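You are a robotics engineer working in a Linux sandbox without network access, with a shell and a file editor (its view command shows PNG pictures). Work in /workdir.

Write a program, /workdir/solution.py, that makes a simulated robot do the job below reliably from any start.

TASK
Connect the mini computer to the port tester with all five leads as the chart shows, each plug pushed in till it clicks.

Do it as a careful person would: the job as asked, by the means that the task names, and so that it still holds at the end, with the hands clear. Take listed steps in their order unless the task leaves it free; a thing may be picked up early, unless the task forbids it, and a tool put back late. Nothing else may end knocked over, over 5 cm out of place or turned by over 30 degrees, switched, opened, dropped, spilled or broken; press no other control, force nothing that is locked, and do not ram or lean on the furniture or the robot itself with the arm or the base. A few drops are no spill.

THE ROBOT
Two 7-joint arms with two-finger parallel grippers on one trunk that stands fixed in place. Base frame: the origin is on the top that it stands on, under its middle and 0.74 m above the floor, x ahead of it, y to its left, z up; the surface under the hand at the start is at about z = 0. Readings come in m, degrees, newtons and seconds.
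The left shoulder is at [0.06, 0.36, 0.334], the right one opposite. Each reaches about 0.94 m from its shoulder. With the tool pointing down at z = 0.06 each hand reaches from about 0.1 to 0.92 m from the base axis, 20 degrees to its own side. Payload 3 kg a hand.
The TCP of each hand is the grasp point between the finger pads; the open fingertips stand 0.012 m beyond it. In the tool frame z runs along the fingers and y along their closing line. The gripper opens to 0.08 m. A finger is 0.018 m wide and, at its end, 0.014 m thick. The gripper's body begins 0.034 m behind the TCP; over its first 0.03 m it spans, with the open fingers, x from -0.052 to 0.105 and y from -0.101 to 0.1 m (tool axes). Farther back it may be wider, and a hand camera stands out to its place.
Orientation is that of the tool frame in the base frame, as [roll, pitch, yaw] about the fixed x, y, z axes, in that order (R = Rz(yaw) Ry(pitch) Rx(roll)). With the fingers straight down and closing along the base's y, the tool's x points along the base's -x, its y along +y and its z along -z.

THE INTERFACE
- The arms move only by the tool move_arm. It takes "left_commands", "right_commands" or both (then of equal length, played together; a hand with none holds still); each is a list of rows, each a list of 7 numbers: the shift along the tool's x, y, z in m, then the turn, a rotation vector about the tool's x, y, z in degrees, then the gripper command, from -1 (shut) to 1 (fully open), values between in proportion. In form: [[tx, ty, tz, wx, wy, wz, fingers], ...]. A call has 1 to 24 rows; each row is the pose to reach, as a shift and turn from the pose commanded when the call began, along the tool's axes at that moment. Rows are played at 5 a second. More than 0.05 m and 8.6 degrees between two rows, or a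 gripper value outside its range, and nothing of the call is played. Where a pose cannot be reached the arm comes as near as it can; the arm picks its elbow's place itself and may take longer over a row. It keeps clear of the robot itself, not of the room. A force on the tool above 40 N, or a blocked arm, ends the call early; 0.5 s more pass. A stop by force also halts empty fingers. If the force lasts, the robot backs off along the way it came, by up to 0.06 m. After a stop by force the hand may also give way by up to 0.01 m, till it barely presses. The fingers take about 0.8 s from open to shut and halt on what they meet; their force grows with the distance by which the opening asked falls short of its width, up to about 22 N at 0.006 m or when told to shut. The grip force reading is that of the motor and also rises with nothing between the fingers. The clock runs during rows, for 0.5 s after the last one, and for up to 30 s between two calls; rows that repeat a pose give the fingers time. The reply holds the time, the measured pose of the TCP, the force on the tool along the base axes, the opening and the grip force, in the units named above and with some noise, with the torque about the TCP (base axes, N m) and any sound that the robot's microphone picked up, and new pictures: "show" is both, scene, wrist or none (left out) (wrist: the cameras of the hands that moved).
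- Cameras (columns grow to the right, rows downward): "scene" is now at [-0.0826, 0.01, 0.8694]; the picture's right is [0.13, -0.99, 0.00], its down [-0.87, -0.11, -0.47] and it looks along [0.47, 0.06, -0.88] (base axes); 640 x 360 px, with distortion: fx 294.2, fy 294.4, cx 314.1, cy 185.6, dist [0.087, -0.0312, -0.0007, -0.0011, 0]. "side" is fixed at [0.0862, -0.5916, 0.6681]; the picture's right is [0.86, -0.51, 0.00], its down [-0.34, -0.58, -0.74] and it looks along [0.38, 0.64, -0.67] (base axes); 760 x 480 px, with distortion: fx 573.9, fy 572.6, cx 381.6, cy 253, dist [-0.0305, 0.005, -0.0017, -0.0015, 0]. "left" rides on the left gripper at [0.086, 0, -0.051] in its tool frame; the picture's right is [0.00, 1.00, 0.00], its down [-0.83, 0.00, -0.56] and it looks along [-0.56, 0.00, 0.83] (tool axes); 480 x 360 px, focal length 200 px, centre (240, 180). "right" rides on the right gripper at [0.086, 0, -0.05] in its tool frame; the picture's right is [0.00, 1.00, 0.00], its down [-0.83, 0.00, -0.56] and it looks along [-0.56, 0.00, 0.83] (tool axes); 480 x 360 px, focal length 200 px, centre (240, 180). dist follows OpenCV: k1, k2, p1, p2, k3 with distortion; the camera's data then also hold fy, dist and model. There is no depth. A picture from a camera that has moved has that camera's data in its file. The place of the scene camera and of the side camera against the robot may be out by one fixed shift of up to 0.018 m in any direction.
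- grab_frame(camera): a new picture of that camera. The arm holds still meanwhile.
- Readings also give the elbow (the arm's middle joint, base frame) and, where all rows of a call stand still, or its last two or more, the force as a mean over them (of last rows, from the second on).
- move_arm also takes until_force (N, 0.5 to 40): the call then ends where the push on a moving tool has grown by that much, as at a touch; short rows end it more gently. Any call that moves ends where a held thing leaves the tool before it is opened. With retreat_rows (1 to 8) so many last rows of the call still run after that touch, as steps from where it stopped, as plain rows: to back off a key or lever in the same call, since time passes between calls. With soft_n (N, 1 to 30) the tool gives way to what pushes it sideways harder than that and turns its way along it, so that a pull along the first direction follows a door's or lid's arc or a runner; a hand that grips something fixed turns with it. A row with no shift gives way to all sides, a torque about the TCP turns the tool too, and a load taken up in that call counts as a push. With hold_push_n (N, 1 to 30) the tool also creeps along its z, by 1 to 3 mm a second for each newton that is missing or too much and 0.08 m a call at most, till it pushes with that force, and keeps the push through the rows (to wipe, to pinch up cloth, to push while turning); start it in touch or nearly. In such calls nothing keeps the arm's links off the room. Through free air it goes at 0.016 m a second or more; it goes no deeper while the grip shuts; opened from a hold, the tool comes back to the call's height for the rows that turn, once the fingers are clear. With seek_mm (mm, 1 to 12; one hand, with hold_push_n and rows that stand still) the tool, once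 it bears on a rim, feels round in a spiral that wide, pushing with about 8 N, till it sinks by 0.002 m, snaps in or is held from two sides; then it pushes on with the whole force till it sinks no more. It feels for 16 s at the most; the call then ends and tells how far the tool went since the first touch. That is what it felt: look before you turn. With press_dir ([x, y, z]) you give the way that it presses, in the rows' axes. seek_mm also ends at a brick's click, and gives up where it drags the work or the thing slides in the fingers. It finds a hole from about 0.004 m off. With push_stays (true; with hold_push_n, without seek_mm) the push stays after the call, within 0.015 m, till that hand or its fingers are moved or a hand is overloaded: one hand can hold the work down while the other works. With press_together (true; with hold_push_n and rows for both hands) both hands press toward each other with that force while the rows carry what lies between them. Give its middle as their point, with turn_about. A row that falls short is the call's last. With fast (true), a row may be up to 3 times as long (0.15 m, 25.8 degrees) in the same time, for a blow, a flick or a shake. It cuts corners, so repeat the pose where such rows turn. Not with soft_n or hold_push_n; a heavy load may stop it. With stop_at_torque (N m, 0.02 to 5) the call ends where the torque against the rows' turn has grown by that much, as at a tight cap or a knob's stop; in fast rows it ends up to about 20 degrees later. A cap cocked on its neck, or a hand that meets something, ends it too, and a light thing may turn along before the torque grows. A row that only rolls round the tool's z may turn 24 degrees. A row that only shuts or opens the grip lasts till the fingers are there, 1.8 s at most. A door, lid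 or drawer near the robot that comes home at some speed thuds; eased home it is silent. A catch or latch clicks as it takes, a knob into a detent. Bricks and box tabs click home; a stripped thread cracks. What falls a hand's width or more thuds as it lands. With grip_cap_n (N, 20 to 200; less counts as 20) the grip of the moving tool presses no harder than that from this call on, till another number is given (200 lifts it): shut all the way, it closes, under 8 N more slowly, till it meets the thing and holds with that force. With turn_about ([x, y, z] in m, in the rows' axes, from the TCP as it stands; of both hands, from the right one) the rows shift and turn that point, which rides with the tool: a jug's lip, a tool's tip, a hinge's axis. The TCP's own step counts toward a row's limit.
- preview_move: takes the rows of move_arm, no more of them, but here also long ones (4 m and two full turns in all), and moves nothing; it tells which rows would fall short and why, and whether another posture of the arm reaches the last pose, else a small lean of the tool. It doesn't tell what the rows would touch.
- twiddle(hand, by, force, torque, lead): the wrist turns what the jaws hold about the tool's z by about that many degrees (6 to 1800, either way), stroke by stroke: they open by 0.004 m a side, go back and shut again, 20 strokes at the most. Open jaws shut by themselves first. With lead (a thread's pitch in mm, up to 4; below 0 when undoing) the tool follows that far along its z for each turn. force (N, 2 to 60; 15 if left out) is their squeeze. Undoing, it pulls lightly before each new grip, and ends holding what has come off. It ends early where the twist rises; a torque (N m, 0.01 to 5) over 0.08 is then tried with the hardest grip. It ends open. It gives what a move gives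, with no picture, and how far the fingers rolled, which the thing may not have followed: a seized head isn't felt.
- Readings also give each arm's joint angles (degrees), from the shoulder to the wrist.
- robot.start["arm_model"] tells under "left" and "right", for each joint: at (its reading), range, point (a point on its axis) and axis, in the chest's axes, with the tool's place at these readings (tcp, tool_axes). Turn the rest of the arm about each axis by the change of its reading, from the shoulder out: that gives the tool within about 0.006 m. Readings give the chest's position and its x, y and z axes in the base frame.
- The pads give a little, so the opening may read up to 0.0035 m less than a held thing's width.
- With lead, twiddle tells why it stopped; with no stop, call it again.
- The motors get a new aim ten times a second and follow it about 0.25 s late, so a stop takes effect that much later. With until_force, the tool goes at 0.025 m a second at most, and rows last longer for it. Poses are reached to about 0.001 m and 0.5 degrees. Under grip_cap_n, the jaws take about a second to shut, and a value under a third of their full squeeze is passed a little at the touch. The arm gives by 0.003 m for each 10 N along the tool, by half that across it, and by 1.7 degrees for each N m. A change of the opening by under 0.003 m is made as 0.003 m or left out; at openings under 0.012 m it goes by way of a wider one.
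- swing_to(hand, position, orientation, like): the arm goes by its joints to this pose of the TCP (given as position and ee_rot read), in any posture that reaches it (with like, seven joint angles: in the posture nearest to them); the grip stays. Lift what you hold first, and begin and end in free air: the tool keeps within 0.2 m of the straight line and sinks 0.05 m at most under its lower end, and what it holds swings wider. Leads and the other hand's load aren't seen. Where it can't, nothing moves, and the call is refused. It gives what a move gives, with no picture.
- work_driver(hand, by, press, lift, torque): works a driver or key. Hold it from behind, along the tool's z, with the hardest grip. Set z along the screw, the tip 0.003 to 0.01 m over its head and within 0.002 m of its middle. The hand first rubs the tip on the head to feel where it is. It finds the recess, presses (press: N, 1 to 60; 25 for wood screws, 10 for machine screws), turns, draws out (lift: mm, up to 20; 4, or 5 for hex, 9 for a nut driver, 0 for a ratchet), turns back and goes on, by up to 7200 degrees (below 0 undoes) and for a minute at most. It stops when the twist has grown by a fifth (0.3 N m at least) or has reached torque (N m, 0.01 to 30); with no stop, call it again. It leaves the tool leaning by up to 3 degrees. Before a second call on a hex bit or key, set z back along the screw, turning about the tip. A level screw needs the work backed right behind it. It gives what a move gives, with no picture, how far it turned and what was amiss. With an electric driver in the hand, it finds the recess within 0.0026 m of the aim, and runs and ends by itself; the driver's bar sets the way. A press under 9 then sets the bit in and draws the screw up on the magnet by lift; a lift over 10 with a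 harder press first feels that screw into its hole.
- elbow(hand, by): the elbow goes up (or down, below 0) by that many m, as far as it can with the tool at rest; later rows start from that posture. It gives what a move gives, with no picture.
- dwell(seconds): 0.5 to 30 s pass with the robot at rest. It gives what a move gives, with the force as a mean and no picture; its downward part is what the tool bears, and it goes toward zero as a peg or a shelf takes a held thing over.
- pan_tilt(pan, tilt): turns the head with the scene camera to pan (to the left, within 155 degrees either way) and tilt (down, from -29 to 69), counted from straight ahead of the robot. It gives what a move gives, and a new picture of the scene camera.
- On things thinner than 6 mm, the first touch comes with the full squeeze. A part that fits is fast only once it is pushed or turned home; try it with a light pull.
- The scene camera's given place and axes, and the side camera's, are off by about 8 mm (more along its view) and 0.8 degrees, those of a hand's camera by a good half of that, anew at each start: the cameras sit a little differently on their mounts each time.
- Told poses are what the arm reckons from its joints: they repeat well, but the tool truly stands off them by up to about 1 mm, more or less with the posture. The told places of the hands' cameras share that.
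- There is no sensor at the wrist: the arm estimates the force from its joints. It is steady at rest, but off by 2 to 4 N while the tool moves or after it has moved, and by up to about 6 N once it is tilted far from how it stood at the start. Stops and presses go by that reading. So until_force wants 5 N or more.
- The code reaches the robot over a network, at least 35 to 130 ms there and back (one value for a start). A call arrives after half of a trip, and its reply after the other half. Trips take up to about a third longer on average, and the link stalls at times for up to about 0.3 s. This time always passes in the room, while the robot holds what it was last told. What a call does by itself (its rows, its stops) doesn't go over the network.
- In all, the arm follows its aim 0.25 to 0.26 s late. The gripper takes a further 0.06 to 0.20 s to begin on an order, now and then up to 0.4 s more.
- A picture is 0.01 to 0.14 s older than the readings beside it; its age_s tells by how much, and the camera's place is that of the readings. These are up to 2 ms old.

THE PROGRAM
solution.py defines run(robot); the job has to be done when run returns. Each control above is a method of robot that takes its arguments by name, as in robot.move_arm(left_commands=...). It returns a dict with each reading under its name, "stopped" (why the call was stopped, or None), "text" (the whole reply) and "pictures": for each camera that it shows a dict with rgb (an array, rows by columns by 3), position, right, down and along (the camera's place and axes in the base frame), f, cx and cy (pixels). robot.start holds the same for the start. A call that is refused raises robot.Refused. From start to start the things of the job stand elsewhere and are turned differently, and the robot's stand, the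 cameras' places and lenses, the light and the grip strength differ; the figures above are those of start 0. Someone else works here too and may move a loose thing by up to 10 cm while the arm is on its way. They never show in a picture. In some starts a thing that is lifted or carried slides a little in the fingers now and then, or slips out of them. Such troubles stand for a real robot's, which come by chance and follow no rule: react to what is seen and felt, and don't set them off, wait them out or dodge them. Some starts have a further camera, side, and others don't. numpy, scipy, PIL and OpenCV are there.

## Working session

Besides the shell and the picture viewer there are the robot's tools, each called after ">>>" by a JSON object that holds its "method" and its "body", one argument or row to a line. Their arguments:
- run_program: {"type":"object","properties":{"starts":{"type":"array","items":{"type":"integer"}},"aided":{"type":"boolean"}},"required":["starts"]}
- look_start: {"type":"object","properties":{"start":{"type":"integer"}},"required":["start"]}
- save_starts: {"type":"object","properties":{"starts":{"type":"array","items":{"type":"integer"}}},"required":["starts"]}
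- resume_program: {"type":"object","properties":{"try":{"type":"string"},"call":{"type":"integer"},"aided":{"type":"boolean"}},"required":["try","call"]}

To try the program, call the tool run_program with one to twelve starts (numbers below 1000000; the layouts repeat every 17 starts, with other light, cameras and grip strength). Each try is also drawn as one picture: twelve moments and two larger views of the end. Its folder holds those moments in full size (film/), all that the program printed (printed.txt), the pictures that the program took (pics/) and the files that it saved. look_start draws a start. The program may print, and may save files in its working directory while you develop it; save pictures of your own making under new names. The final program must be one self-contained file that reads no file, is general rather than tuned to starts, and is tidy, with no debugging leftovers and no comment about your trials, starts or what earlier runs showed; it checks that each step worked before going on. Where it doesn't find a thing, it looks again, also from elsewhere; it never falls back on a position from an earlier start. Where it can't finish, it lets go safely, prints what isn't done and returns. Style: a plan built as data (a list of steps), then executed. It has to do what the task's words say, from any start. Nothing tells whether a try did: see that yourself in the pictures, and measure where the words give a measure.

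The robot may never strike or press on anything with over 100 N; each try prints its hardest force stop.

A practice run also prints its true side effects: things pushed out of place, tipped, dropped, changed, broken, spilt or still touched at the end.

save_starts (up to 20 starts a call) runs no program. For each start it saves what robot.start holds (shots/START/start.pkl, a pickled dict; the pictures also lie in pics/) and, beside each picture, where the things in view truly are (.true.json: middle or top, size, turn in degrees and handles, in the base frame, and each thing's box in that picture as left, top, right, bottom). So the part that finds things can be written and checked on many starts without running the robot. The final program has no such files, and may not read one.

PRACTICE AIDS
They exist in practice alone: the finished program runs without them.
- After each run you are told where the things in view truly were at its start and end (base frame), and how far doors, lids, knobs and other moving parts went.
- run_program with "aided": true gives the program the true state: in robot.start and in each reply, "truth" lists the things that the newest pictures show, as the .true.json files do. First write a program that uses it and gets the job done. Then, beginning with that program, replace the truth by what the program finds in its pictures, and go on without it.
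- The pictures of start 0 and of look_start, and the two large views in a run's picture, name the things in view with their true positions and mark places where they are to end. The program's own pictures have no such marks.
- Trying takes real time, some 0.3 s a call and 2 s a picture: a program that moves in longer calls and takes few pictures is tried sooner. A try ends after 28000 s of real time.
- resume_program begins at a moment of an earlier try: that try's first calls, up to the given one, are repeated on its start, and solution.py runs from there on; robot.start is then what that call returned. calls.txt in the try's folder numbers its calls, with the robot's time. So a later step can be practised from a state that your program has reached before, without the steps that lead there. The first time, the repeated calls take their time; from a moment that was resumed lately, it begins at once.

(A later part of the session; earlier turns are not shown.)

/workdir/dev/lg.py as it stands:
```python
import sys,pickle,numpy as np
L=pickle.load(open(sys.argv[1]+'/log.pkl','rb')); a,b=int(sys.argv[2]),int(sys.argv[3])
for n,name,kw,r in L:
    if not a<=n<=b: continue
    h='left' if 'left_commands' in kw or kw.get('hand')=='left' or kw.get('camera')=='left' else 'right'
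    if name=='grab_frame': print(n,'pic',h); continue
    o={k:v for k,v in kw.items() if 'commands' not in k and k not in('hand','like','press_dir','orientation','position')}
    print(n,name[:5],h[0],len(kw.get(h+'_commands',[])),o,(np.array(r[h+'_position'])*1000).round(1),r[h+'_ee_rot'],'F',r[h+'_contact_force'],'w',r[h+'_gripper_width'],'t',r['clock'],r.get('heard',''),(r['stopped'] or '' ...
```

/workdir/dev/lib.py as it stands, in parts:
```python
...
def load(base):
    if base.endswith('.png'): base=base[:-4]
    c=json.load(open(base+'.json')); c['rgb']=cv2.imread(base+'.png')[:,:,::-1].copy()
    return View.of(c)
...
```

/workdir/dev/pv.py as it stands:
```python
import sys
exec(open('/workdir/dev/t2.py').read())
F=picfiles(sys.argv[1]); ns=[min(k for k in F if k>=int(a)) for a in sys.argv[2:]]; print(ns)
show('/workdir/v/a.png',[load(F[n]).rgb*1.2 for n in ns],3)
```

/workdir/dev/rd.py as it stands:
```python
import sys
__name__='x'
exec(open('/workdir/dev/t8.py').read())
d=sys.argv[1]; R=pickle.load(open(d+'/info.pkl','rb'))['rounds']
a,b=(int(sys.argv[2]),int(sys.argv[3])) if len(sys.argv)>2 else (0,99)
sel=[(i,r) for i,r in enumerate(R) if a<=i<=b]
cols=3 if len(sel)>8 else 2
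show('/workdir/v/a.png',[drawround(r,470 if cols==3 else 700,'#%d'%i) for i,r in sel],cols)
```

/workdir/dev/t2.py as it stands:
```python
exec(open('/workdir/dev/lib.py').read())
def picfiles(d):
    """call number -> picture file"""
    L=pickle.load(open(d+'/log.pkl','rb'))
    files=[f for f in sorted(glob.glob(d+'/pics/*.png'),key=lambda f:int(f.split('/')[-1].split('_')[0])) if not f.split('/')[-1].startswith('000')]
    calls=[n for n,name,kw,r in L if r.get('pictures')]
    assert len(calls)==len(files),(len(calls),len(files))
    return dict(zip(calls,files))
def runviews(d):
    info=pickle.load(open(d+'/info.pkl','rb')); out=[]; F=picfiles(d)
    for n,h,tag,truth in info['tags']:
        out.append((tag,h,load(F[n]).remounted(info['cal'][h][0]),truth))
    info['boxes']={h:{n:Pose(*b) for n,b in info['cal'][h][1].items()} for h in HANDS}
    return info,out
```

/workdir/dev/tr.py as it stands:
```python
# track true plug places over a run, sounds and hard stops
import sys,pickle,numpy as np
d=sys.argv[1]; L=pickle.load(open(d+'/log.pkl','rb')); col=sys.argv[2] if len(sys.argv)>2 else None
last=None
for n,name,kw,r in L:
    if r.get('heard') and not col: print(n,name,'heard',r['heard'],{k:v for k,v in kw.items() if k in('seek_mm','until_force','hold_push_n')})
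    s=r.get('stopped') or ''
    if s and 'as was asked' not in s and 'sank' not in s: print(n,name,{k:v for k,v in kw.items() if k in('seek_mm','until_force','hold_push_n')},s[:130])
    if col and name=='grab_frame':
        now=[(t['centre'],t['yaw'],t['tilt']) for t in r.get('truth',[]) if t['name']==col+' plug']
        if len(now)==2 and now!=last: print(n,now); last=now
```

View /workdir/v/a.png

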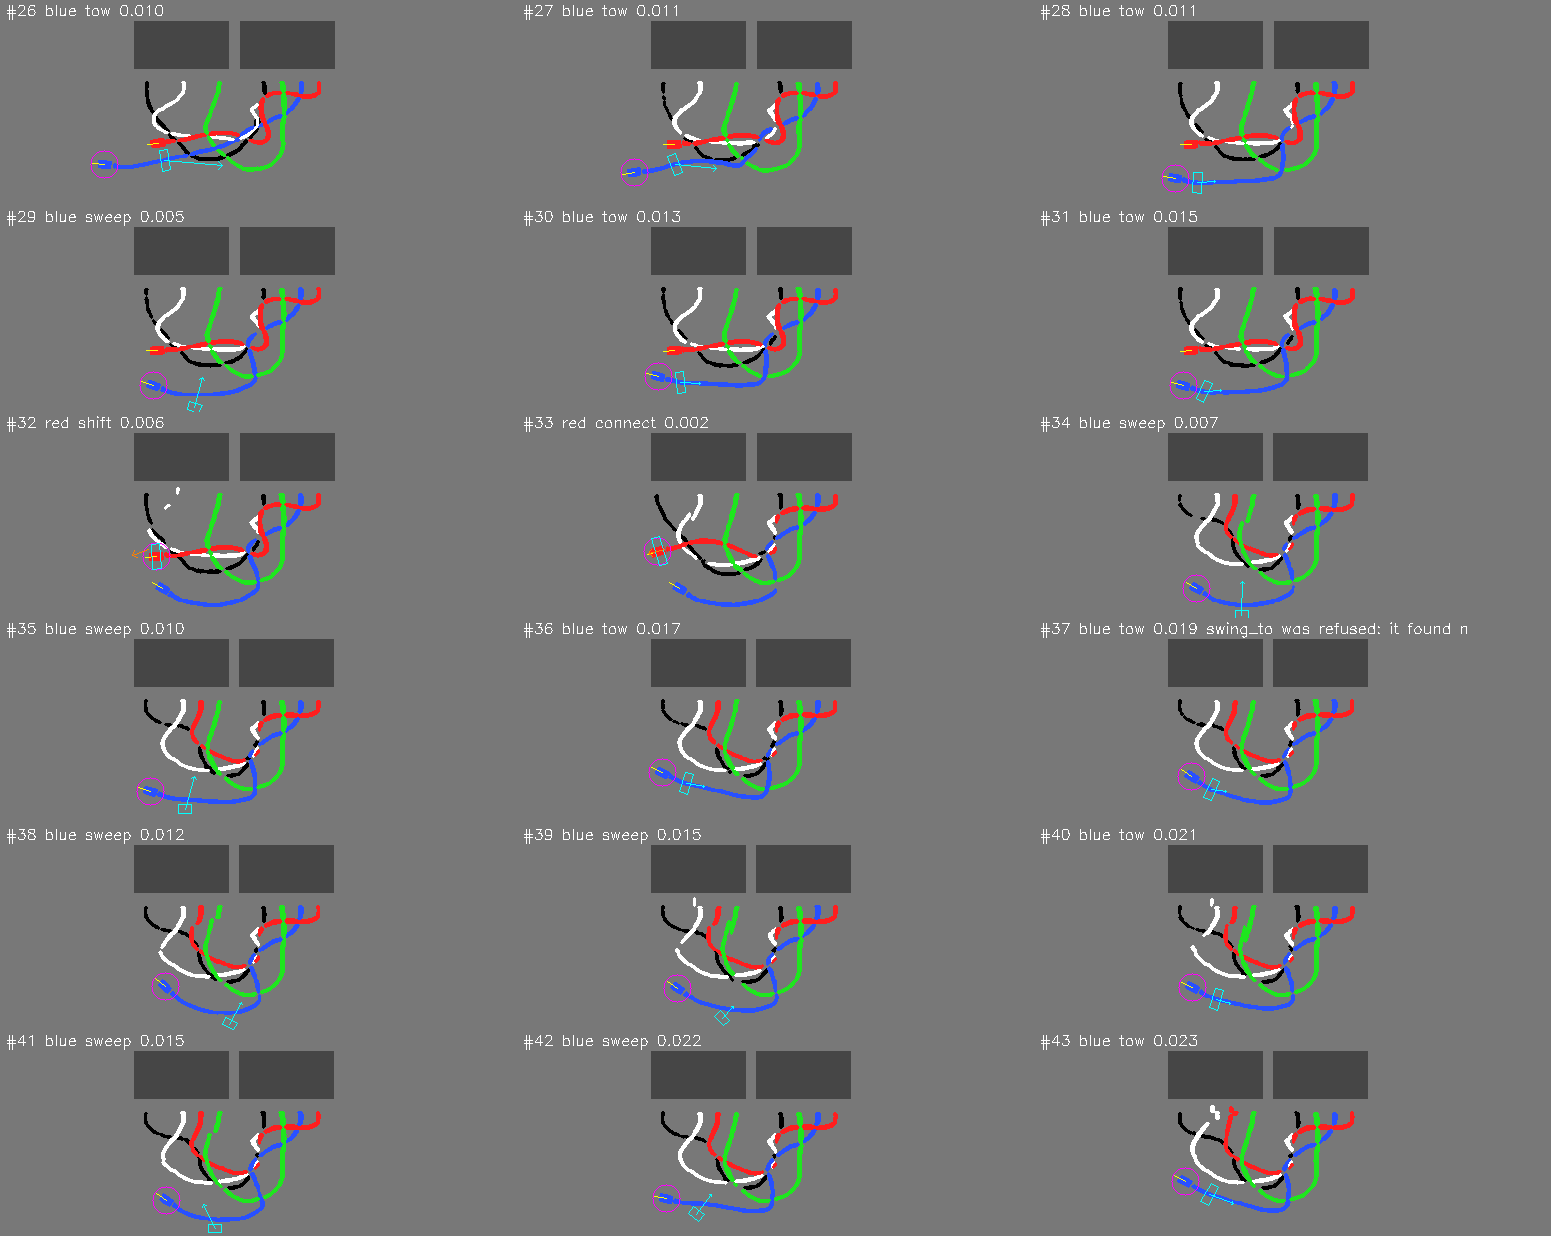

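```bash
cd /workdir && python dev/lg.py runs/015_start101 681 704 | cut -c1-200; python dev/tr.py runs/015_start101; python dev/tr.py runs/015_start101 red | tail -12; python dev/rd.py runs/015_start101 20 27
```

```text
681 move_ r 2 {} [413.2 233.6  38.3] [179.8, 11.8, 179.9] F [1.3, -0.4, 4.4] w 0.017 t 1323.7    
682 move_ r 8 {'until_force': 6} [415.4 233.  100.3] [179.8, 11.8, 179.9] F [2.4, 0.9, 0.8] w 0.017 t 1326.8    
683 move_ r 1 {} [415.2 232.7 114.5] [179.8, 11.8, 179.9] F [1.2, 0.8, 0.6] w 0.017 t 1327.6    
684 move_ r 4 {} [412.3 161.9 115.4] [-179.9, 12.3, 179.5] F [1.2, 1.2, 1.2] w 0.027 t 1329.0    
685 move_ r 2 {} [413.3 161.7  83.3] [179.9, 11.8, 180.0] F [1.9, 1.4, 2.1] w 0.027 t 1329.9    
686 move_ r 8 {'until_force': 8} [413.1 160.8  52.2] [-179.9, 12.3, 180.0] F [0.8, 2.1, 1.4] w 0.027 t 1332.1    
687 move_ r 12 {'until_force': 6} [412.7 161.8  40.4] [-179.7, 11.7, 179.8] F [0.4, 1.2, 1.1] w 0.027 t 1335.2  in row 12 (right hand): the force on the tool changed by as much as was asked; the comma
688 move_ r 8 {'until_force': 6} [412.5 161.6 100.9] [-179.8, 11.7, 179.8] F [1.2, 1.7, 1.1] w 0.027 t 1338.1    
689 move_ r 1 {} [412.5 161.4 114.2] [-179.7, 11.7, 179.9] F [1.4, 2.0, 0.1] w 0.027 t 1338.9    
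690 move_ r 4 {} [402.  161.3 157.5] [179.9, 12.0, 179.8] F [1.7, 2.2, 1.6] w 0.027 t 1340.3    
691 pic right
692 move_ r 8 {} [401.4 -62.2 157.3] [179.8, 12.0, 179.8] F [0.6, 2.8, 1.0] w 0.027 t 1342.9    
693 pic right
694 move_ r 2 {} [401.9 -62.2 220.1] [179.9, 12.0, 179.8] F [1.1, 1.2, 0.0] w 0.027 t 1344.4    
695 swing r 0 {} [ 359.4 -399.9  550.2] [179.8, 0.1, 180.0] F [0.2, 0.6, 1.7] w 0.027 t 1347.0    
696 swing l 0 {} [ 412.1 -134.9  200.3] [-180.0, 12.2, -179.9] F [-0.3, -1.5, 0.6] w 0.0137 t 1350.0    
697 move_ l 5 {} [ 411.7 -134.   114.9] [179.8, 11.6, 179.6] F [-1.2, 1.0, -0.4] w 0.0226 t 1351.6    
698 move_ l 2 {} [ 412.5 -134.6   85.4] [-179.8, 12.4, -179.8] F [0.2, -0.1, 1.0] w 0.0226 t 1352.5    
699 move_ l 8 {'until_force': 8} [ 412.4 -134.    54.6] [-179.8, 11.9, -179.8] F [-0.5, 0.4, -0.1] w 0.0226 t 1354.7    
700 move_ l 12 {'until_force': 6} [ 412.3 -134.6   41.6] [179.6, 11.9, 179.6] F [-0.8, -0.8, 0.9] w 0.0226 t 1357.7    
701 move_ l 2 {} [ 411.8 -134.8   41.3] [179.6, 11.9, 179.6] F [-1.7, -0.1, 1.1] w 0.0 t 1359.0    
702 move_ l 2 {} [ 411.6 -135.2   41.1] [179.6, 11.9, 179.6] F [-1.7, -0.4, 0.7] w 0.0141 t 1360.2    
703 move_ l 8 {'until_force': 6} [ 412.  -134.6   99. ] [179.6, 11.9, 179.6] F [-1.0, 0.9, -0.2] w 0.0141 t 1363.1    
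704 move_ l 1 {} [ 411.9 -134.4  115.5] [179.6, 11.9, 179.6] F [-0.2, -1.2, -1.3] w 0.0141 t 1364.0    
134 move_arm heard snap {'hold_push_n': 28, 'seek_mm': 4}
210 move_arm heard snap {'hold_push_n': 28, 'seek_mm': 4}
231 move_arm heard snap {'hold_push_n': 28, 'seek_mm': 4}
250 move_arm heard snap {'hold_push_n': 28, 'seek_mm': 4}
344 move_arm heard snap {'hold_push_n': 28, 'seek_mm': 4}
366 move_arm heard snap {'hold_push_n': 28, 'seek_mm': 4}
387 move_arm heard snap {'hold_push_n': 28, 'seek_mm': 4}
411 move_arm heard snap {'hold_push_n': 28, 'seek_mm': 4}
450 move_arm heard snap {'hold_push_n': 28, 'seek_mm': 4}
649 move_arm heard snap {'hold_push_n': 28, 'seek_mm': 4}
719 move_arm heard pop {'until_force': 7}
742 move_arm heard snap {'hold_push_n': 28, 'seek_mm': 4}
331 [([0.11, 0.17, 0.005], 9.0, 90), ([0.243, -0.316, 0.005], -168.0, 90)]
437 [([0.112, 0.161, 0.005], 15.0, 90), ([0.279, -0.309, 0.005], -178.0, 90)]
455 [([0.096, 0.194, 0.005], 13.0, 90), ([0.427, -0.134, 0.03], -90.0, 89)]
488 [([0.097, 0.193, 0.005], 15.0, 90), ([0.427, -0.134, 0.03], -90.0, 89)]
534 [([0.096, 0.186, 0.005], 26.0, 90), ([0.426, -0.135, 0.03], -89.0, 91)]
578 [([0.098, 0.179, 0.005], 31.0, 90), ([0.425, -0.132, 0.03], -99.0, 91)]
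620 [([0.103, 0.17, 0.005], 23.0, 90), ([0.424, -0.131, 0.029], -101.0, 92)]
691 [([0.427, 0.126, 0.029], -91.0, 95), ([0.424, -0.131, 0.03], -101.0, 92)]
706 [([0.427, 0.126, 0.029], -91.0, 95), ([0.423, -0.131, 0.028], -100.0, 97)]
725 [([0.427, 0.126, 0.029], -90.0, 94), ([0.375, -0.146, 0.005], -91.0, 90)]
796 [([0.427, 0.126, 0.029], -90.0, 94), ([0.428, -0.134, 0.03], -90.0, 90)]
840 [([0.427, 0.125, 0.029], -89.0, 93), ([0.428, -0.134, 0.03], -90.0, 90)]
```

View /workdir/v/a.png

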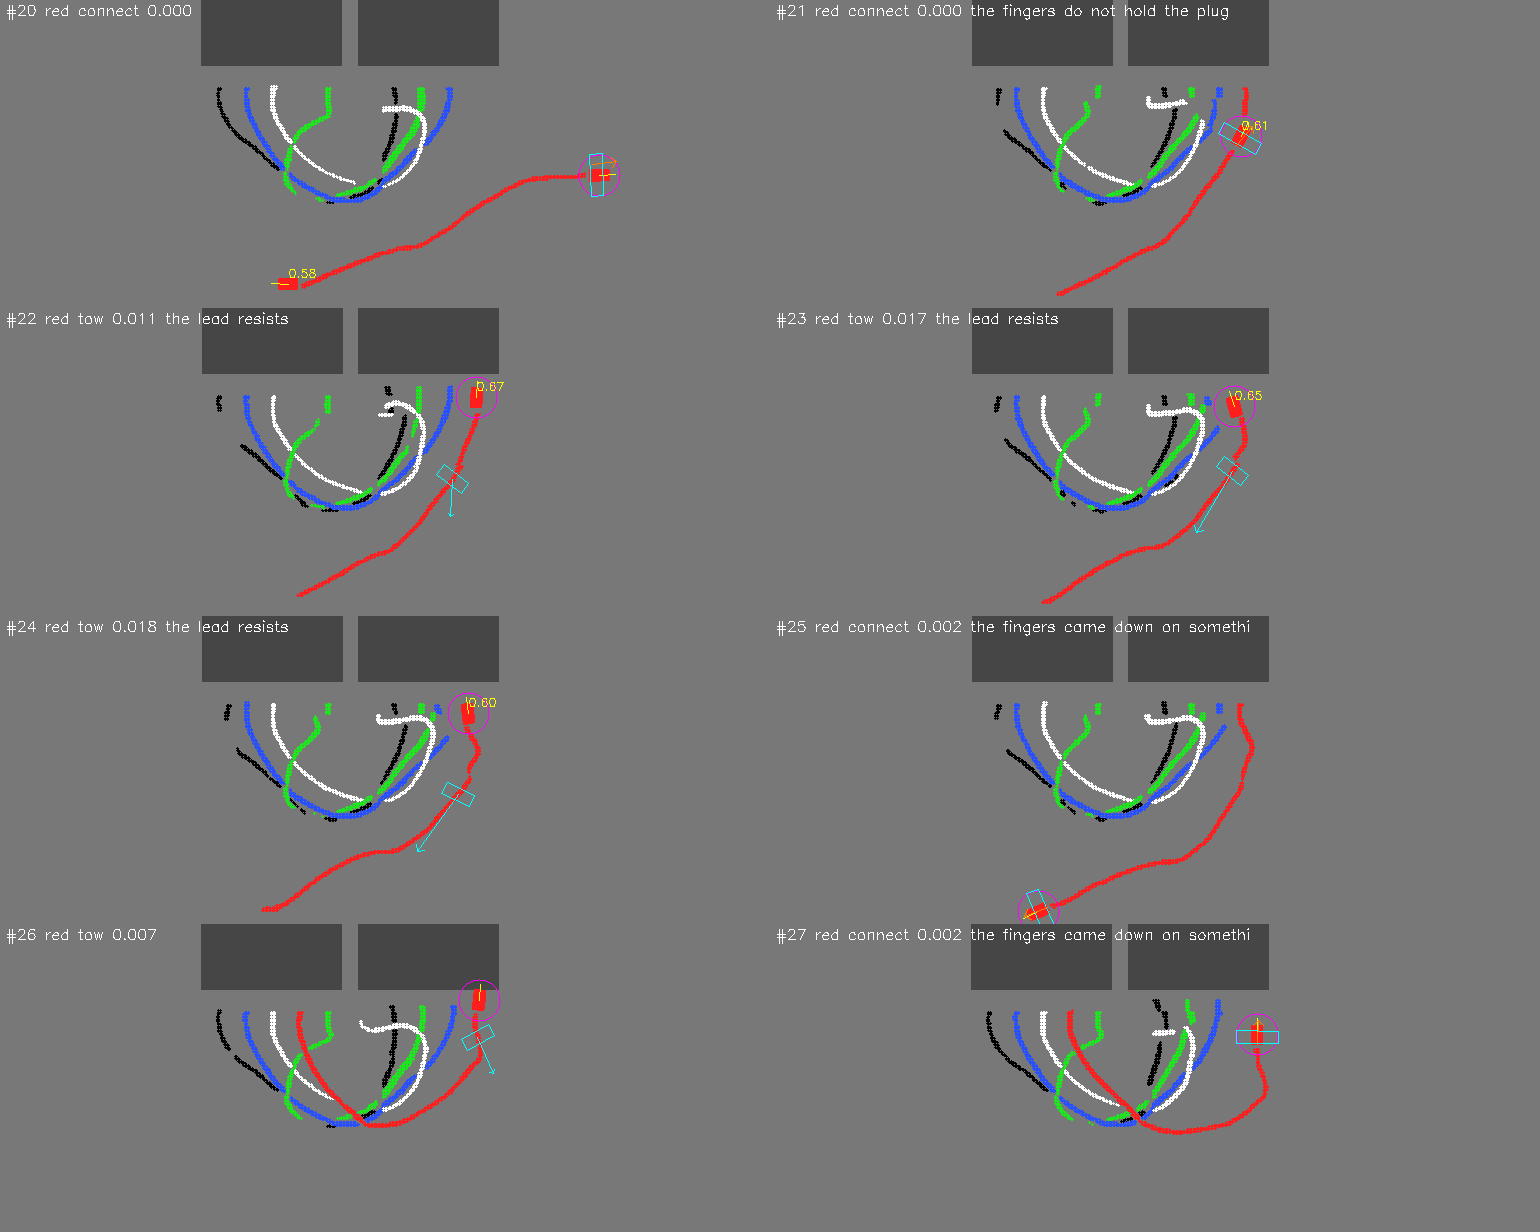

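```bash
cd /workdir && python dev/pv.py runs/015_start101 455 458 462 465 468 472
```

```text
[455, 460, 463, 465, 468, 473]
```

View /workdir/v/a.png

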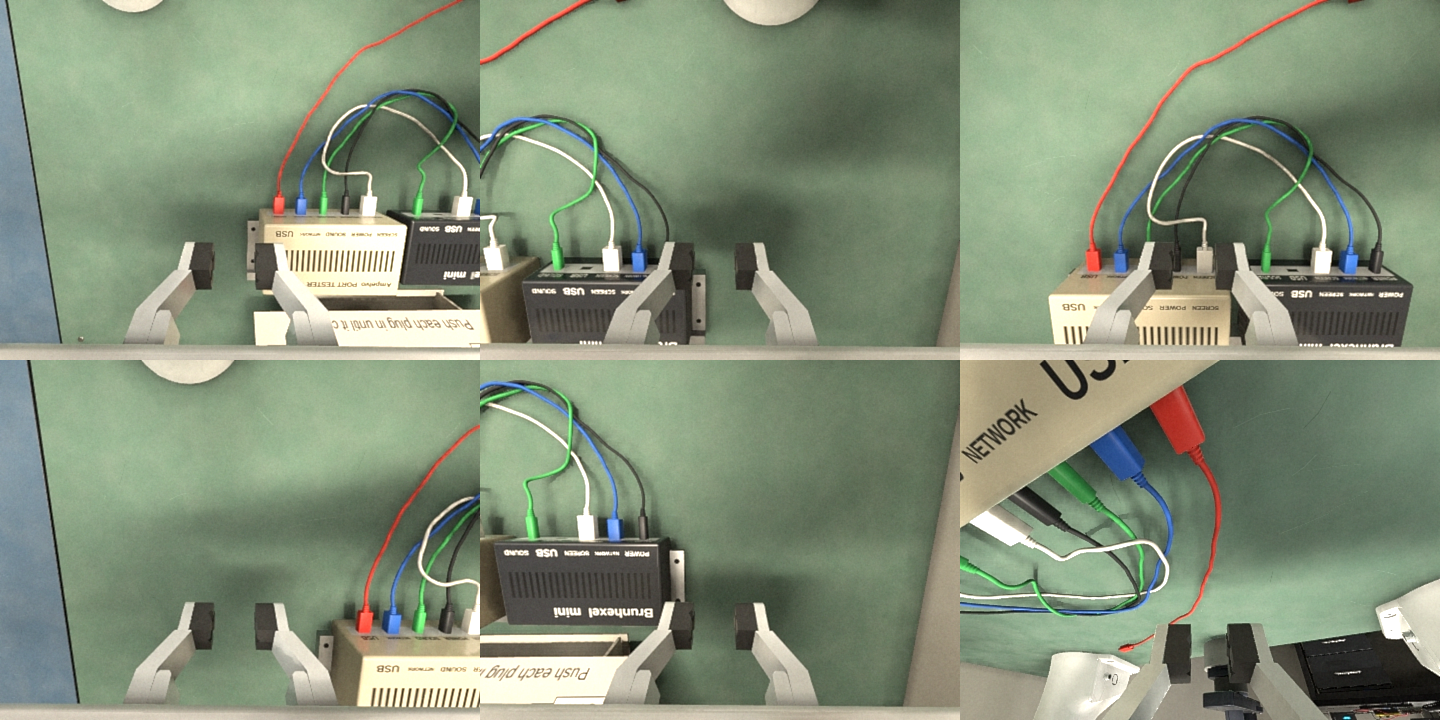

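```bash
cd /workdir && python - <<'E'
import pickle,numpy as np,glob
for d in sorted(glob.glob('runs/015_*')):
    L=pickle.load(open(d+'/log.pkl','rb'))
    for n,name,kw,r in L:
        s=r.get('stopped') or ''
        if s and 'as was asked' not in s and 'sank' not in s: print(d[-3:],n,name,{k:v for k,v in kw.items() if k in('seek_mm','until_force','hold_push_n')},s[:150])
        h=r.get('heard')
        if h and h!='snap': print(d[-3:],n,'heard',h)
    I=pickle.load(open(d+'/info.pkl','rb'))
    print(d[-3:],[(n,t[:60]) for n,t in I['notes'] if 'came down' not in t])
E
python dev/tr.py runs/015_start99 white | cut -c1-120
```

```text
101 719 heard pop
101 [(399, 'swing_to was refused: it found no way there; nothing moved'), (481, 'the fingers do not hold the plug'), (527, 'the lead resists'), (571, 'the lead resists'), (615, 'the lead resists')]
t86 452 move_arm {'until_force': 10} stopped in row 4 (right hand): the held thing left the tool; the commanded pose is now the measured one
t86 [(69, 'the lead resists'), (452, 'the plug slipped out of the fingers'), (525, 'swing_to was refused: it found no way there; nothing moved')]
t88 346 move_arm {'hold_push_n': 28} stopped in row 9 (left hand): the force on the tool passed its limit at 40 N (the readings are from after the stop); the commanded pose is now the mea
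t88 []
t89 []
t91 [(296, 'swing_to was refused: it found no way there; nothing moved'), (507, 'the lead resists')]
t92 [(288, 'swing_to was refused: it found no way there; nothing moved')]
t93 []
t99 793 move_arm {'until_force': 6} stopped in row 4 (right hand): the force on the tool passed its limit at 40 N (the readings are from after the stop); the commanded pose is now the me
t99 [(127, 'swing_to was refused: it found no way there; nothing moved'), (129, 'the right arm stopped: the pose is out of reach'), (318, 'swing_to was refused: it found no way there; nothing moved'), (320, 'the right arm stopped: the pose is out of reach'), (763, 'swing_to was refused: it found no way there; nothing moved')]
4 [([0.376, 0.369, 0.006], -7.0, 90), ([0.311, -0.153, 0.006], -177.0, 90)]
57 [([0.375, 0.361, 0.006], -7.0, 90), ([0.281, -0.15, 0.006], -166.0, 88)]
77 [([0.376, 0.361, 0.006], -14.0, 90), ([0.279, -0.128, 0.006], -172.0, 88)]
99 [([0.37, 0.354, 0.006], -45.0, 90), ([0.281, -0.14, 0.006], -165.0, 90)]
118 [([0.366, 0.349, 0.006], -30.0, 90), ([0.274, -0.137, 0.006], -146.0, 90)]
181 [([0.361, 0.339, 0.006], -29.0, 90), ([0.274, -0.136, 0.006], -149.0, 90)]
201 [([0.361, 0.339, 0.006], -30.0, 90), ([0.254, -0.144, 0.006], -161.0, 90)]
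237 [([0.362, 0.341, 0.006], -30.0, 90), ([0.254, -0.144, 0.006], -160.0, 90)]
257 [([0.362, 0.341, 0.006], -30.0, 90), ([0.254, -0.145, 0.006], -160.0, 90)]
275 [([0.35, 0.322, 0.006], -33.0, 90), ([0.171, -0.168, 0.006], 162.0, 90)]
293 [([0.288, 0.36, 0.006], -11.0, 90), ([0.177, -0.156, 0.006], 164.0, 90)]
393 [([0.288, 0.36, 0.006], -11.0, 90), ([0.176, -0.156, 0.006], 166.0, 90)]
431 [([0.307, 0.353, 0.006], 172.0, 90), ([0.376, 0.01, 0.03], -90.0, 90)]
540 [([0.377, 0.163, 0.03], 90.0, 90), ([0.376, 0.01, 0.03], -90.0, 90)]
562 [([0.376, 0.163, 0.03], 90.0, 90), ([0.376, 0.01, 0.03], -90.0, 90)]
601 [([0.376, 0.163, 0.03], 90.0, 90), ([0.376, 0.01, 0.03], -90.0, 89)]
793 move_arm {'until_force': 6} stopped in row 4 (right hand): the force on the tool passed its limit at 40 N (the readi
```

```bash
cd /workdir && python dev/lg.py runs/015_start88 338 352 | cut -c1-220; echo; python dev/lg.py runs/015_start99 787 798 | cut -c1-200; echo;  python dev/lg.py runs/015_start99 122 132 j| cut -c1-260; echo; python dev/lg.py runs/015_start99 316 322 j| cut -c1-260; python dev/pv.py runs/015_start99 393 410 415 431 520 525
```

```text
338 move_ l 10 {'until_force': 8} [393.5 -25.8  38.5] [-179.7, 14.2, -179.4] F [-0.5, -0.1, -0.8] w 0.0097 t 660.4    
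339 move_ l 12 {'until_force': 6} [409.9 -25.9  37.6] [-179.8, 14.2, -179.9] F [0.1, 1.9, -1.7] w 0.0097 t 663.4    
340 move_ l 5 {'hold_push_n': 28, 'seek_mm': 4} [412.1 -24.8  38.1] [179.7, 11.7, 178.3] F [0.2, 1.5, -0.3] w 0.0097 t 668.5  in row 5 (left hand): it sank and bears again, or is held from two sides; the commanded pose i
341 move_ l 11 {'until_force': 28} [395.5 -25.6  38.2] [-179.9, 13.9, 179.9] F [0.5, 0.0, 1.2] w 0.0097 t 671.2    
342 move_ l 11 {'until_force': 6} [408.4 -25.3  36.9] [-179.8, 14.0, 179.9] F [-1.0, 0.8, 3.0] w 0.0097 t 674.1  in row 11 (left hand): the force on the tool changed by as much as was asked; the commanded pose now l  
343 move_ l 5 {'hold_push_n': 28, 'seek_mm': 6} [413.9 -24.8  39.6] [-179.9, 7.7, 178.5] F [0.5, 1.8, 0.9] w 0.0097 t 684.6  in row 5 (left hand): it sank and bears again, or is held from two sides; the commanded pose is
344 move_ l 12 {'hold_push_n': 28} [415.9 -24.9  39.8] [179.8, 7.0, 178.0] F [-24.8, 3.3, 6.2] w 0.0097 t 687.5    
345 move_ l 5 {'hold_push_n': 3} [415.9 -24.9  39.6] [-179.9, 7.5, 178.3] F [-4.2, 0.3, 1.0] w 0.0097 t 689.1    
346 move_ l 12 {'hold_push_n': 28} [420.7 -25.4  42.9] [179.8, 0.0, 179.3] F [-1.7, 1.6, 0.3] w 0.0097 t 691.4 snap in row 9 (left hand): the force on the tool passed its limit at 40 N (the readings are from after the   
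347 move_ l 2 {} [420.7 -25.5  42.9] [179.8, 0.0, 179.3] F [-0.6, 1.5, 0.3] w 0.0167 t 692.6    
348 move_ l 8 {'until_force': 6} [420.7 -25.1 100.4] [179.8, 0.0, 179.3] F [1.0, 0.7, 0.2] w 0.0167 t 695.4    
349 move_ l 1 {} [420.1 -25.4 114.3] [179.8, 0.0, 179.3] F [0.9, 0.7, -0.1] w 0.0167 t 696.1    
350 move_ l 8 {} [ 390.6 -199.7  250.4] [-179.7, -24.9, 179.8] F [0.9, 1.2, -1.5] w 0.0167 t 698.3    
351 pic left
352 move_ l 12 {} [389.2 199.8 251.6] [179.9, -24.9, -179.9] F [0.6, -0.2, -0.4] w 0.0167 t 701.3    

787 elbow r 0 {'by': 0.2} [182.2 191.1 113.8] [179.9, -0.1, -90.0] F [0.8, 0.6, -0.8] w 0.0245 t 1513.8    
788 move_ r 11 {} [108.2  59.  115.3] [180.0, 20.1, -28.0] F [0.3, 0.8, -0.6] w 0.0 t 1516.5    
789 elbow r 0 {'by': 0.2} [108.2  59.2 115.4] [180.0, 20.2, -28.1] F [0.6, 0.8, -2.1] w 0.0 t 1517.9    
790 move_ r 3 {} [107.7  59.1  60.2] [-179.9, 19.7, -27.9] F [0.4, 0.4, -0.3] w 0.0 t 1519.0    
791 move_ r 8 {'until_force': 8} [108.3  58.9  29.1] [179.8, 20.1, -28.1] F [0.8, 0.1, -0.3] w 0.0 t 1521.4    
792 move_ r 12 {'until_force': 6} [107.9  59.   15.8] [-180.0, 19.7, -27.9] F [1.1, 0.1, -0.9] w 0.0 t 1524.3    
793 move_ r 9 {'until_force': 6} [108.   59.2  14.9] [-179.9, 19.7, -28.0] F [1.1, 0.9, -1.9] w 0.0 t 1525.7  in row 4 (right hand): the force on the tool passed its limit at 40 N (the readings are fr
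794 move_ r 2 {} [107.7  59.3  15.8] [-179.9, 19.7, -28.0] F [1.5, 0.0, -1.9] w 0.0 t 1526.6    
795 move_ r 7 {'until_force': 7} [153.5  35.2  15.3] [-179.9, 19.7, -27.9] F [0.1, 1.8, -0.8] w 0.0 t 1529.2    
796 move_ r 1 {'until_force': 15} [149.7  36.8  15.4] [-179.9, 19.7, -28.0] F [0.4, 0.8, -0.1] w 0.0 t 1530.0    
797 move_ r 11 {'until_force': 6} [149.6  36.9  99.2] [-179.9, 19.7, -28.0] F [0.3, 0.3, -0.7] w 0.0 t 1534.0    
798 move_ r 1 {} [149.6  36.7 115.8] [-179.9, 19.7, -27.9] F [0.9, 0.3, -0.7] w 0.0 t 1534.7    

122 swing r 0 {} [287.1 255.1 199.9] [179.8, 11.9, -116.0] F [1.4, 0.3, 1.3] w 0.0 t 214.9    [85.3, 23.0, -16.1, 112.4, 8.9, 33.8, 0.2]
123 move_ r 5 {} [287.6 254.2 115.3] [-179.8, 12.2, -115.9] F [0.7, 0.3, -0.3] w 0.0 t 216.4    [82.6, 31.9, -12.6, 112.8, 11.3, 24.3, -1.4]
124 pic right
125 move_ r 17 {} [286.9 319.5 114.3] [-170.1, -19.9, -40.6] F [-0.2, -0.5, 0.3] w 0.0 t 222.1    [39.3, 61.0, 54.1, 81.3, -72.5, 75.1, -31.9]
126 move_ r 3 {} [287.  319.4 114.5] [-170.0, -19.9, -40.7] F [-0.1, -0.5, 0.3] w 0.0 t 222.9    [39.3, 61.0, 54.1, 81.4, -72.5, 75.1, -31.8]
128 swing r 0 {} [309.2 242.1 200.6] [-179.8, -31.9, -4.3] F [0.5, 1.2, -1.5] w 0.0 t 226.1    [95.1, 26.5, -24.0, 108.7, -30.6, 44.0, -80.0]
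129 move_ r 6 {} [302.6 268.9 177.7] [-180.0, -32.0, -4.4] F [0.0, 0.6, -1.5] w 0.0 t 227.1    [94.1, 32.4, -22.2, 102.8, -28.7, 44.7, -79.6]
130 elbow r 0 {'by': 0.2} [302.7 268.8 177.9] [-180.0, -32.0, -4.4] F [0.4, 0.2, -1.1] w 0.0 t 227.9    [94.1, 32.3, -22.2, 102.8, -28.8, 44.7, -79.6]
131 move_ r 1 {} [303.4 268.1 200.5] [-180.0, -32.0, -4.4] F [1.5, -0.3, -1.2] w 0.0 t 229.1    [81.9, 28.6, -8.1, 102.0, -37.2, 49.8, -76.1]
132 swing r 0 {} [349.8 164.4 199.9] [-179.9, 11.9, 180.0] F [0.4, -0.2, 0.0] w 0.0 t 233.4    [69.4, 16.1, -6.7, 119.8, -13.9, 39.7, 73.4]

316 move_ r 13 {} [228.1 141.8 115.5] [-175.2, -24.4, -45.3] F [0.6, -0.9, -1.5] w 0.0 t 588.5    [67.1, 21.9, 10.2, 123.3, -35.9, 50.6, -32.0]
317 move_ r 3 {} [227.8 140.9 200. ] [-175.2, -24.3, -45.3] F [1.4, -1.6, -0.1] w 0.0 t 589.7    [65.6, 12.3, 12.7, 123.1, -30.3, 58.7, -38.4]
319 swing r 0 {} [262.9  92.8 200. ] [-179.8, -32.0, -30.6] F [1.4, -0.4, -1.1] w 0.0 t 591.3    [92.3, 7.9, -17.8, 130.8, -35.0, 56.1, -51.3]
320 move_ r 5 {} [238.1 117.4 147.7] [-179.8, -32.1, -30.8] F [0.0, -2.1, -0.5] w 0.0 t 592.2    [92.7, 16.7, -15.2, 127.4, -33.6, 52.5, -47.0]
321 move_ r 2 {} [238.6 117.3 200.3] [-179.8, -32.0, -30.7] F [2.4, -2.3, -0.7] w 0.0 t 593.2    [92.2, 10.5, -14.3, 126.8, -32.9, 58.5, -50.1]
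322 swing r 0 {} [350.5 163.2 199.9] [179.9, 11.9, 179.9] F [0.2, -1.3, -0.6] w 0.0 t 596.8    [69.4, 15.9, -6.9, 120.1, -13.8, 39.4, 73.3]
[393, 411, 415, 431, 521, 525]
```

View /workdir/v/a.png

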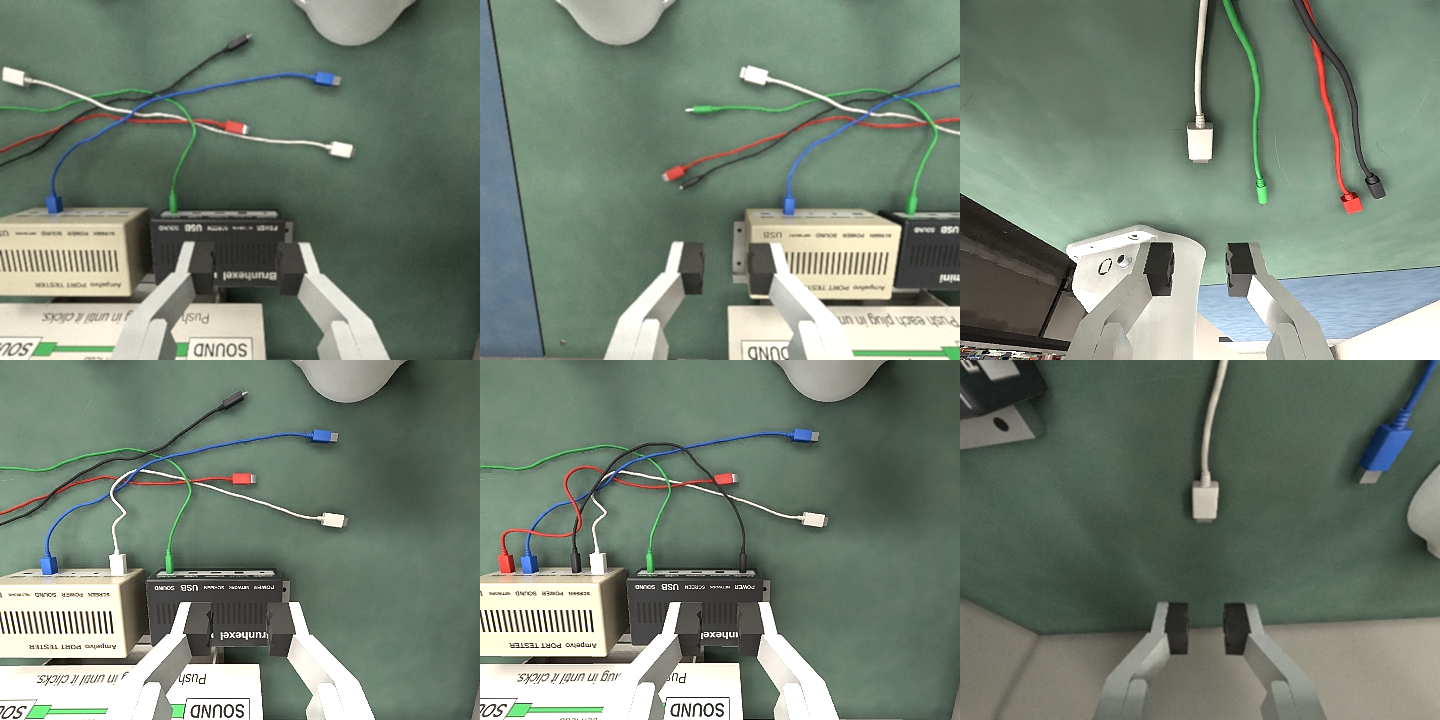

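```bash
cd /workdir && python dev/lg.py runs/015_start99 530 536 | cut -c1-200; python - <<'E'
import pickle,numpy as np,glob,os
for d in sorted(glob.glob('runs/0*')):
    if not os.path.exists(d+'/log.pkl'): continue
    L=pickle.load(open(d+'/log.pkl','rb')); seen=set()
    for n,name,kw,r in L:
        if name!='grab_frame': continue
        for t in r.get('truth',[]) or []:
            if 'plug' in t['name'] and t['centre'][2]>0.025 and abs(t['yaw']+90)>30:
                k=(t['name'],round(t['centre'][1],2))
                if k not in seen: seen.add(k); print(d,n,t)
E
```

```text
530 move_ r 2 {} [305.2 347.3  14.9] [179.9, 11.9, -98.4] F [0.2, 1.2, -1.1] w 0.019 t 1006.1    
531 move_ r 15 {'until_force': 10} [326.3 162.2  69.7] [179.5, 13.9, -179.9] F [1.5, 0.3, -1.8] w 0.019 t 1016.5    
532 move_ r 10 {'until_force': 8} [343.9 163.4  39.3] [-179.9, 14.0, 179.8] F [2.0, 0.1, -1.4] w 0.019 t 1019.0    
533 move_ r 12 {'until_force': 6} [360.5 163.3  38.4] [-179.9, 13.9, -179.7] F [-0.8, -0.5, -1.8] w 0.019 t 1022.0    
534 move_ r 5 {'hold_push_n': 28, 'seek_mm': 4} [369.7 163.2  39.4] [-179.3, 11.9, -180.0] F [-0.5, -0.1, -0.2] w 0.019 t 1025.8 snap in row 5 (right hand): it sank and bears again, or is held from tw
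535 move_ r 2 {} [369.7 163.3  39.4] [-179.3, 11.9, -180.0] F [0.5, 0.6, -0.1] w 0.0259 t 1027.3    
536 move_ r 8 {'until_force': 6} [369.9 163.2 100.1] [-179.3, 11.9, 179.9] F [1.2, 0.1, -1.5] w 0.0259 t 1030.3    
runs/009_start53 261 {'name': 'green plug', 'centre': [0.429, -0.162, 0.03], 'size': [0.01, 0.01, 0.042], 'yaw': 136.0, 'tilt': 89, 'foot_top_z': [0.025, 0.036]}
runs/009_start53 353 {'name': 'green plug', 'centre': [0.43, -0.01, 0.03], 'size': [0.01, 0.01, 0.042], 'yaw': -1.0, 'tilt': 89, 'foot_top_z': [0.025, 0.036]}
runs/009_start59 410 {'name': 'white plug', 'centre': [0.426, 0.162, 0.03], 'size': [0.02, 0.011, 0.039], 'yaw': 90.0, 'tilt': 90, 'foot_top_z': [0.024, 0.036]}
runs/012_start69 427 {'name': 'blue plug', 'centre': [0.345, 0.142, 0.03], 'size': [0.015, 0.013, 0.039], 'yaw': -152.0, 'tilt': 77, 'foot_top_z': [0.017, 0.044]}
runs/012_start77 462 {'name': 'red plug', 'centre': [0.43, 0.186, 0.231], 'size': [0.016, 0.009, 0.037], 'yaw': 46.0, 'tilt': 55, 'foot_top_z': [0.213, 0.248]}
runs/012_start77 465 {'name': 'red plug', 'centre': [0.388, 0.13, 0.101], 'size': [0.016, 0.009, 0.037], 'yaw': 8.0, 'tilt': 52, 'foot_top_z': [0.085, 0.117]}
runs/012_start77 468 {'name': 'red plug', 'centre': [0.431, 0.197, 0.229], 'size': [0.016, 0.009, 0.037], 'yaw': 55.0, 'tilt': 52, 'foot_top_z': [0.21, 0.247]}
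runs/012_start77 481 {'name': 'red plug', 'centre': [0.431, -0.203, 0.229], 'size': [0.016, 0.009, 0.037], 'yaw': -57.0, 'tilt': 51, 'foot_top_z': [0.21, 0.247]}
runs/012_start77 484 {'name': 'red plug', 'centre': [0.422, 0.112, 0.095], 'size': [0.016, 0.009, 0.037], 'yaw': 57.0, 'tilt': 43, 'foot_top_z': [0.075, 0.115]}
runs/012_start77 497 {'name': 'red plug', 'centre': [0.288, 0.389, 0.092], 'size': [0.016, 0.009, 0.037], 'yaw': -46.0, 'tilt': 11, 'foot_top_z': [0.073, 0.111]}
runs/012_start77 497 {'name': 'red plug', 'centre': [0.372, 0.401, 0.573], 'size': [0.016, 0.009, 0.037], 'yaw': 116.0, 'tilt': 125, 'foot_top_z': [0.556, 0.59]}
runs/012_start77 499 {'name': 'red plug', 'centre': [0.336, 0.326, 0.095], 'size': [0.016, 0.009, 0.037], 'yaw': -41.0, 'tilt': 14, 'foot_top_z': [0.075, 0.115]}
runs/012_start77 501 {'name': 'red plug', 'centre': [0.328, 0.446, 0.093], 'size': [0.016, 0.009, 0.037], 'yaw': -48.0, 'tilt': 20, 'foot_top_z': [0.074, 0.112]}
runs/012_start77 503 {'name': 'red plug', 'centre': [0.345, 0.412, 0.09], 'size': [0.016, 0.009, 0.037], 'yaw': -46.0, 'tilt': 19, 'foot_top_z': [0.071, 0.11]}
runs/012_start77 518 {'name': 'red plug', 'centre': [0.422, 0.208, 0.237], 'size': [0.016, 0.009, 0.037], 'yaw': 68.0, 'tilt': 55, 'foot_top_z': [0.219, 0.255]}
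runs/012_start77 525 {'name': 'red plug', 'centre': [0.356, 0.343, 0.109], 'size': [0.016, 0.009, 0.037], 'yaw': 3.0, 'tilt': 10, 'foot_top_z': [0.089, 0.129]}
runs/012_start77 527 {'name': 'red plug', 'centre': [0.372, 0.371, 0.108], 'size': [0.016, 0.009, 0.037], 'yaw': 5.0, 'tilt': 13, 'foot_top_z': [0.088, 0.128]}
runs/012_start77 542 {'name': 'red plug', 'centre': [0.421, 0.218, 0.234], 'size': [0.016, 0.009, 0.037], 'yaw': 71.0, 'tilt': 50, 'foot_top_z': [0.215, 0.252]}
runs/012_start77 560 {'name': 'red plug', 'centre': [0.359, 0.443, 0.107], 'size': [0.016, 0.009, 0.037], 'yaw': -9.0, 'tilt': 20, 'foot_top_z': [0.088, 0.127]}
runs/012_start77 562 {'name': 'red plug', 'centre': [0.273, 0.383, 0.111], 'size': [0.016, 0.009, 0.037], 'yaw': -7.0, 'tilt': 11, 'foot_top_z': [0.091, 0.13]}
runs/012_start77 575 {'name': 'red plug', 'centre': [0.425, 0.183, 0.233], 'size': [0.016, 0.009, 0.037], 'yaw': -25.0, 'tilt': 54, 'foot_top_z': [0.215, 0.25]}
runs/012_start77 588 {'name': 'red plug', 'centre': [0.415, -0.207, 0.206], 'size': [0.016, 0.009, 0.037], 'yaw': -33.0, 'tilt': 16, 'foot_top_z': [0.186, 0.226]}
runs/012_start77 609 {'name': 'red plug', 'centre': [0.255, 0.422, 0.144], 'size': [0.016, 0.009, 0.037], 'yaw': -19.0, 'tilt': 10, 'foot_top_z': [0.124, 0.163]}
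runs/012_start77 690 {'name': 'red plug', 'centre': [0.386, 0.169, 0.074], 'size': [0.016, 0.009, 0.037], 'yaw': -59.0, 'tilt': 14, 'foot_top_z': [0.054, 0.093]}
runs/012_start77 696 {'name': 'red plug', 'centre': [0.41, -0.043, 0.075], 'size': [0.016, 0.009, 0.037], 'yaw': 8.0, 'tilt': 12, 'foot_top_z': [0.056, 0.094]}
runs/012_start77 710 {'name': 'red plug', 'centre': [0.413, -0.192, 0.209], 'size': [0.016, 0.009, 0.037], 'yaw': 0.0, 'tilt': 20, 'foot_top_z': [0.19, 0.229]}
runs/012_start77 714 {'name': 'red plug', 'centre': [0.404, -0.092, 0.081], 'size': [0.016, 0.009, 0.037], 'yaw': -8.0, 'tilt': 17, 'foot_top_z': [0.061, 0.1]}
runs/012_start77 736 {'name': 'red plug', 'centre': [0.401, -0.083, 0.087], 'size': [0.016, 0.009, 0.037], 'yaw': 17.0, 'tilt': 23, 'foot_top_z': [0.068, 0.107]}
runs/012_start77 746 {'name': 'red plug', 'centre': [0.351, 0.455, 0.127], 'size': [0.016, 0.009, 0.037], 'yaw': -2.0, 'tilt': 20, 'foot_top_z': [0.107, 0.147]}
runs/012_start77 756 {'name': 'red plug', 'centre': [0.323, 0.43, 0.125], 'size': [0.016, 0.009, 0.037], 'yaw': -1.0, 'tilt': 16, 'foot_top_z': [0.105, 0.144]}
runs/012_start77 758 {'name': 'red plug', 'centre': [0.357, 0.361, 0.124], 'size': [0.016, 0.009, 0.037], 'yaw': -1.0, 'tilt': 11, 'foot_top_z': [0.104, 0.143]}
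runs/015_start99 540 {'name': 'white plug', 'centre': [0.377, 0.163, 0.03], 'size': [0.02, 0.011, 0.039], 'yaw': 90.0, 'tilt': 90, 'foot_top_z': [0.024, 0.036]}
```

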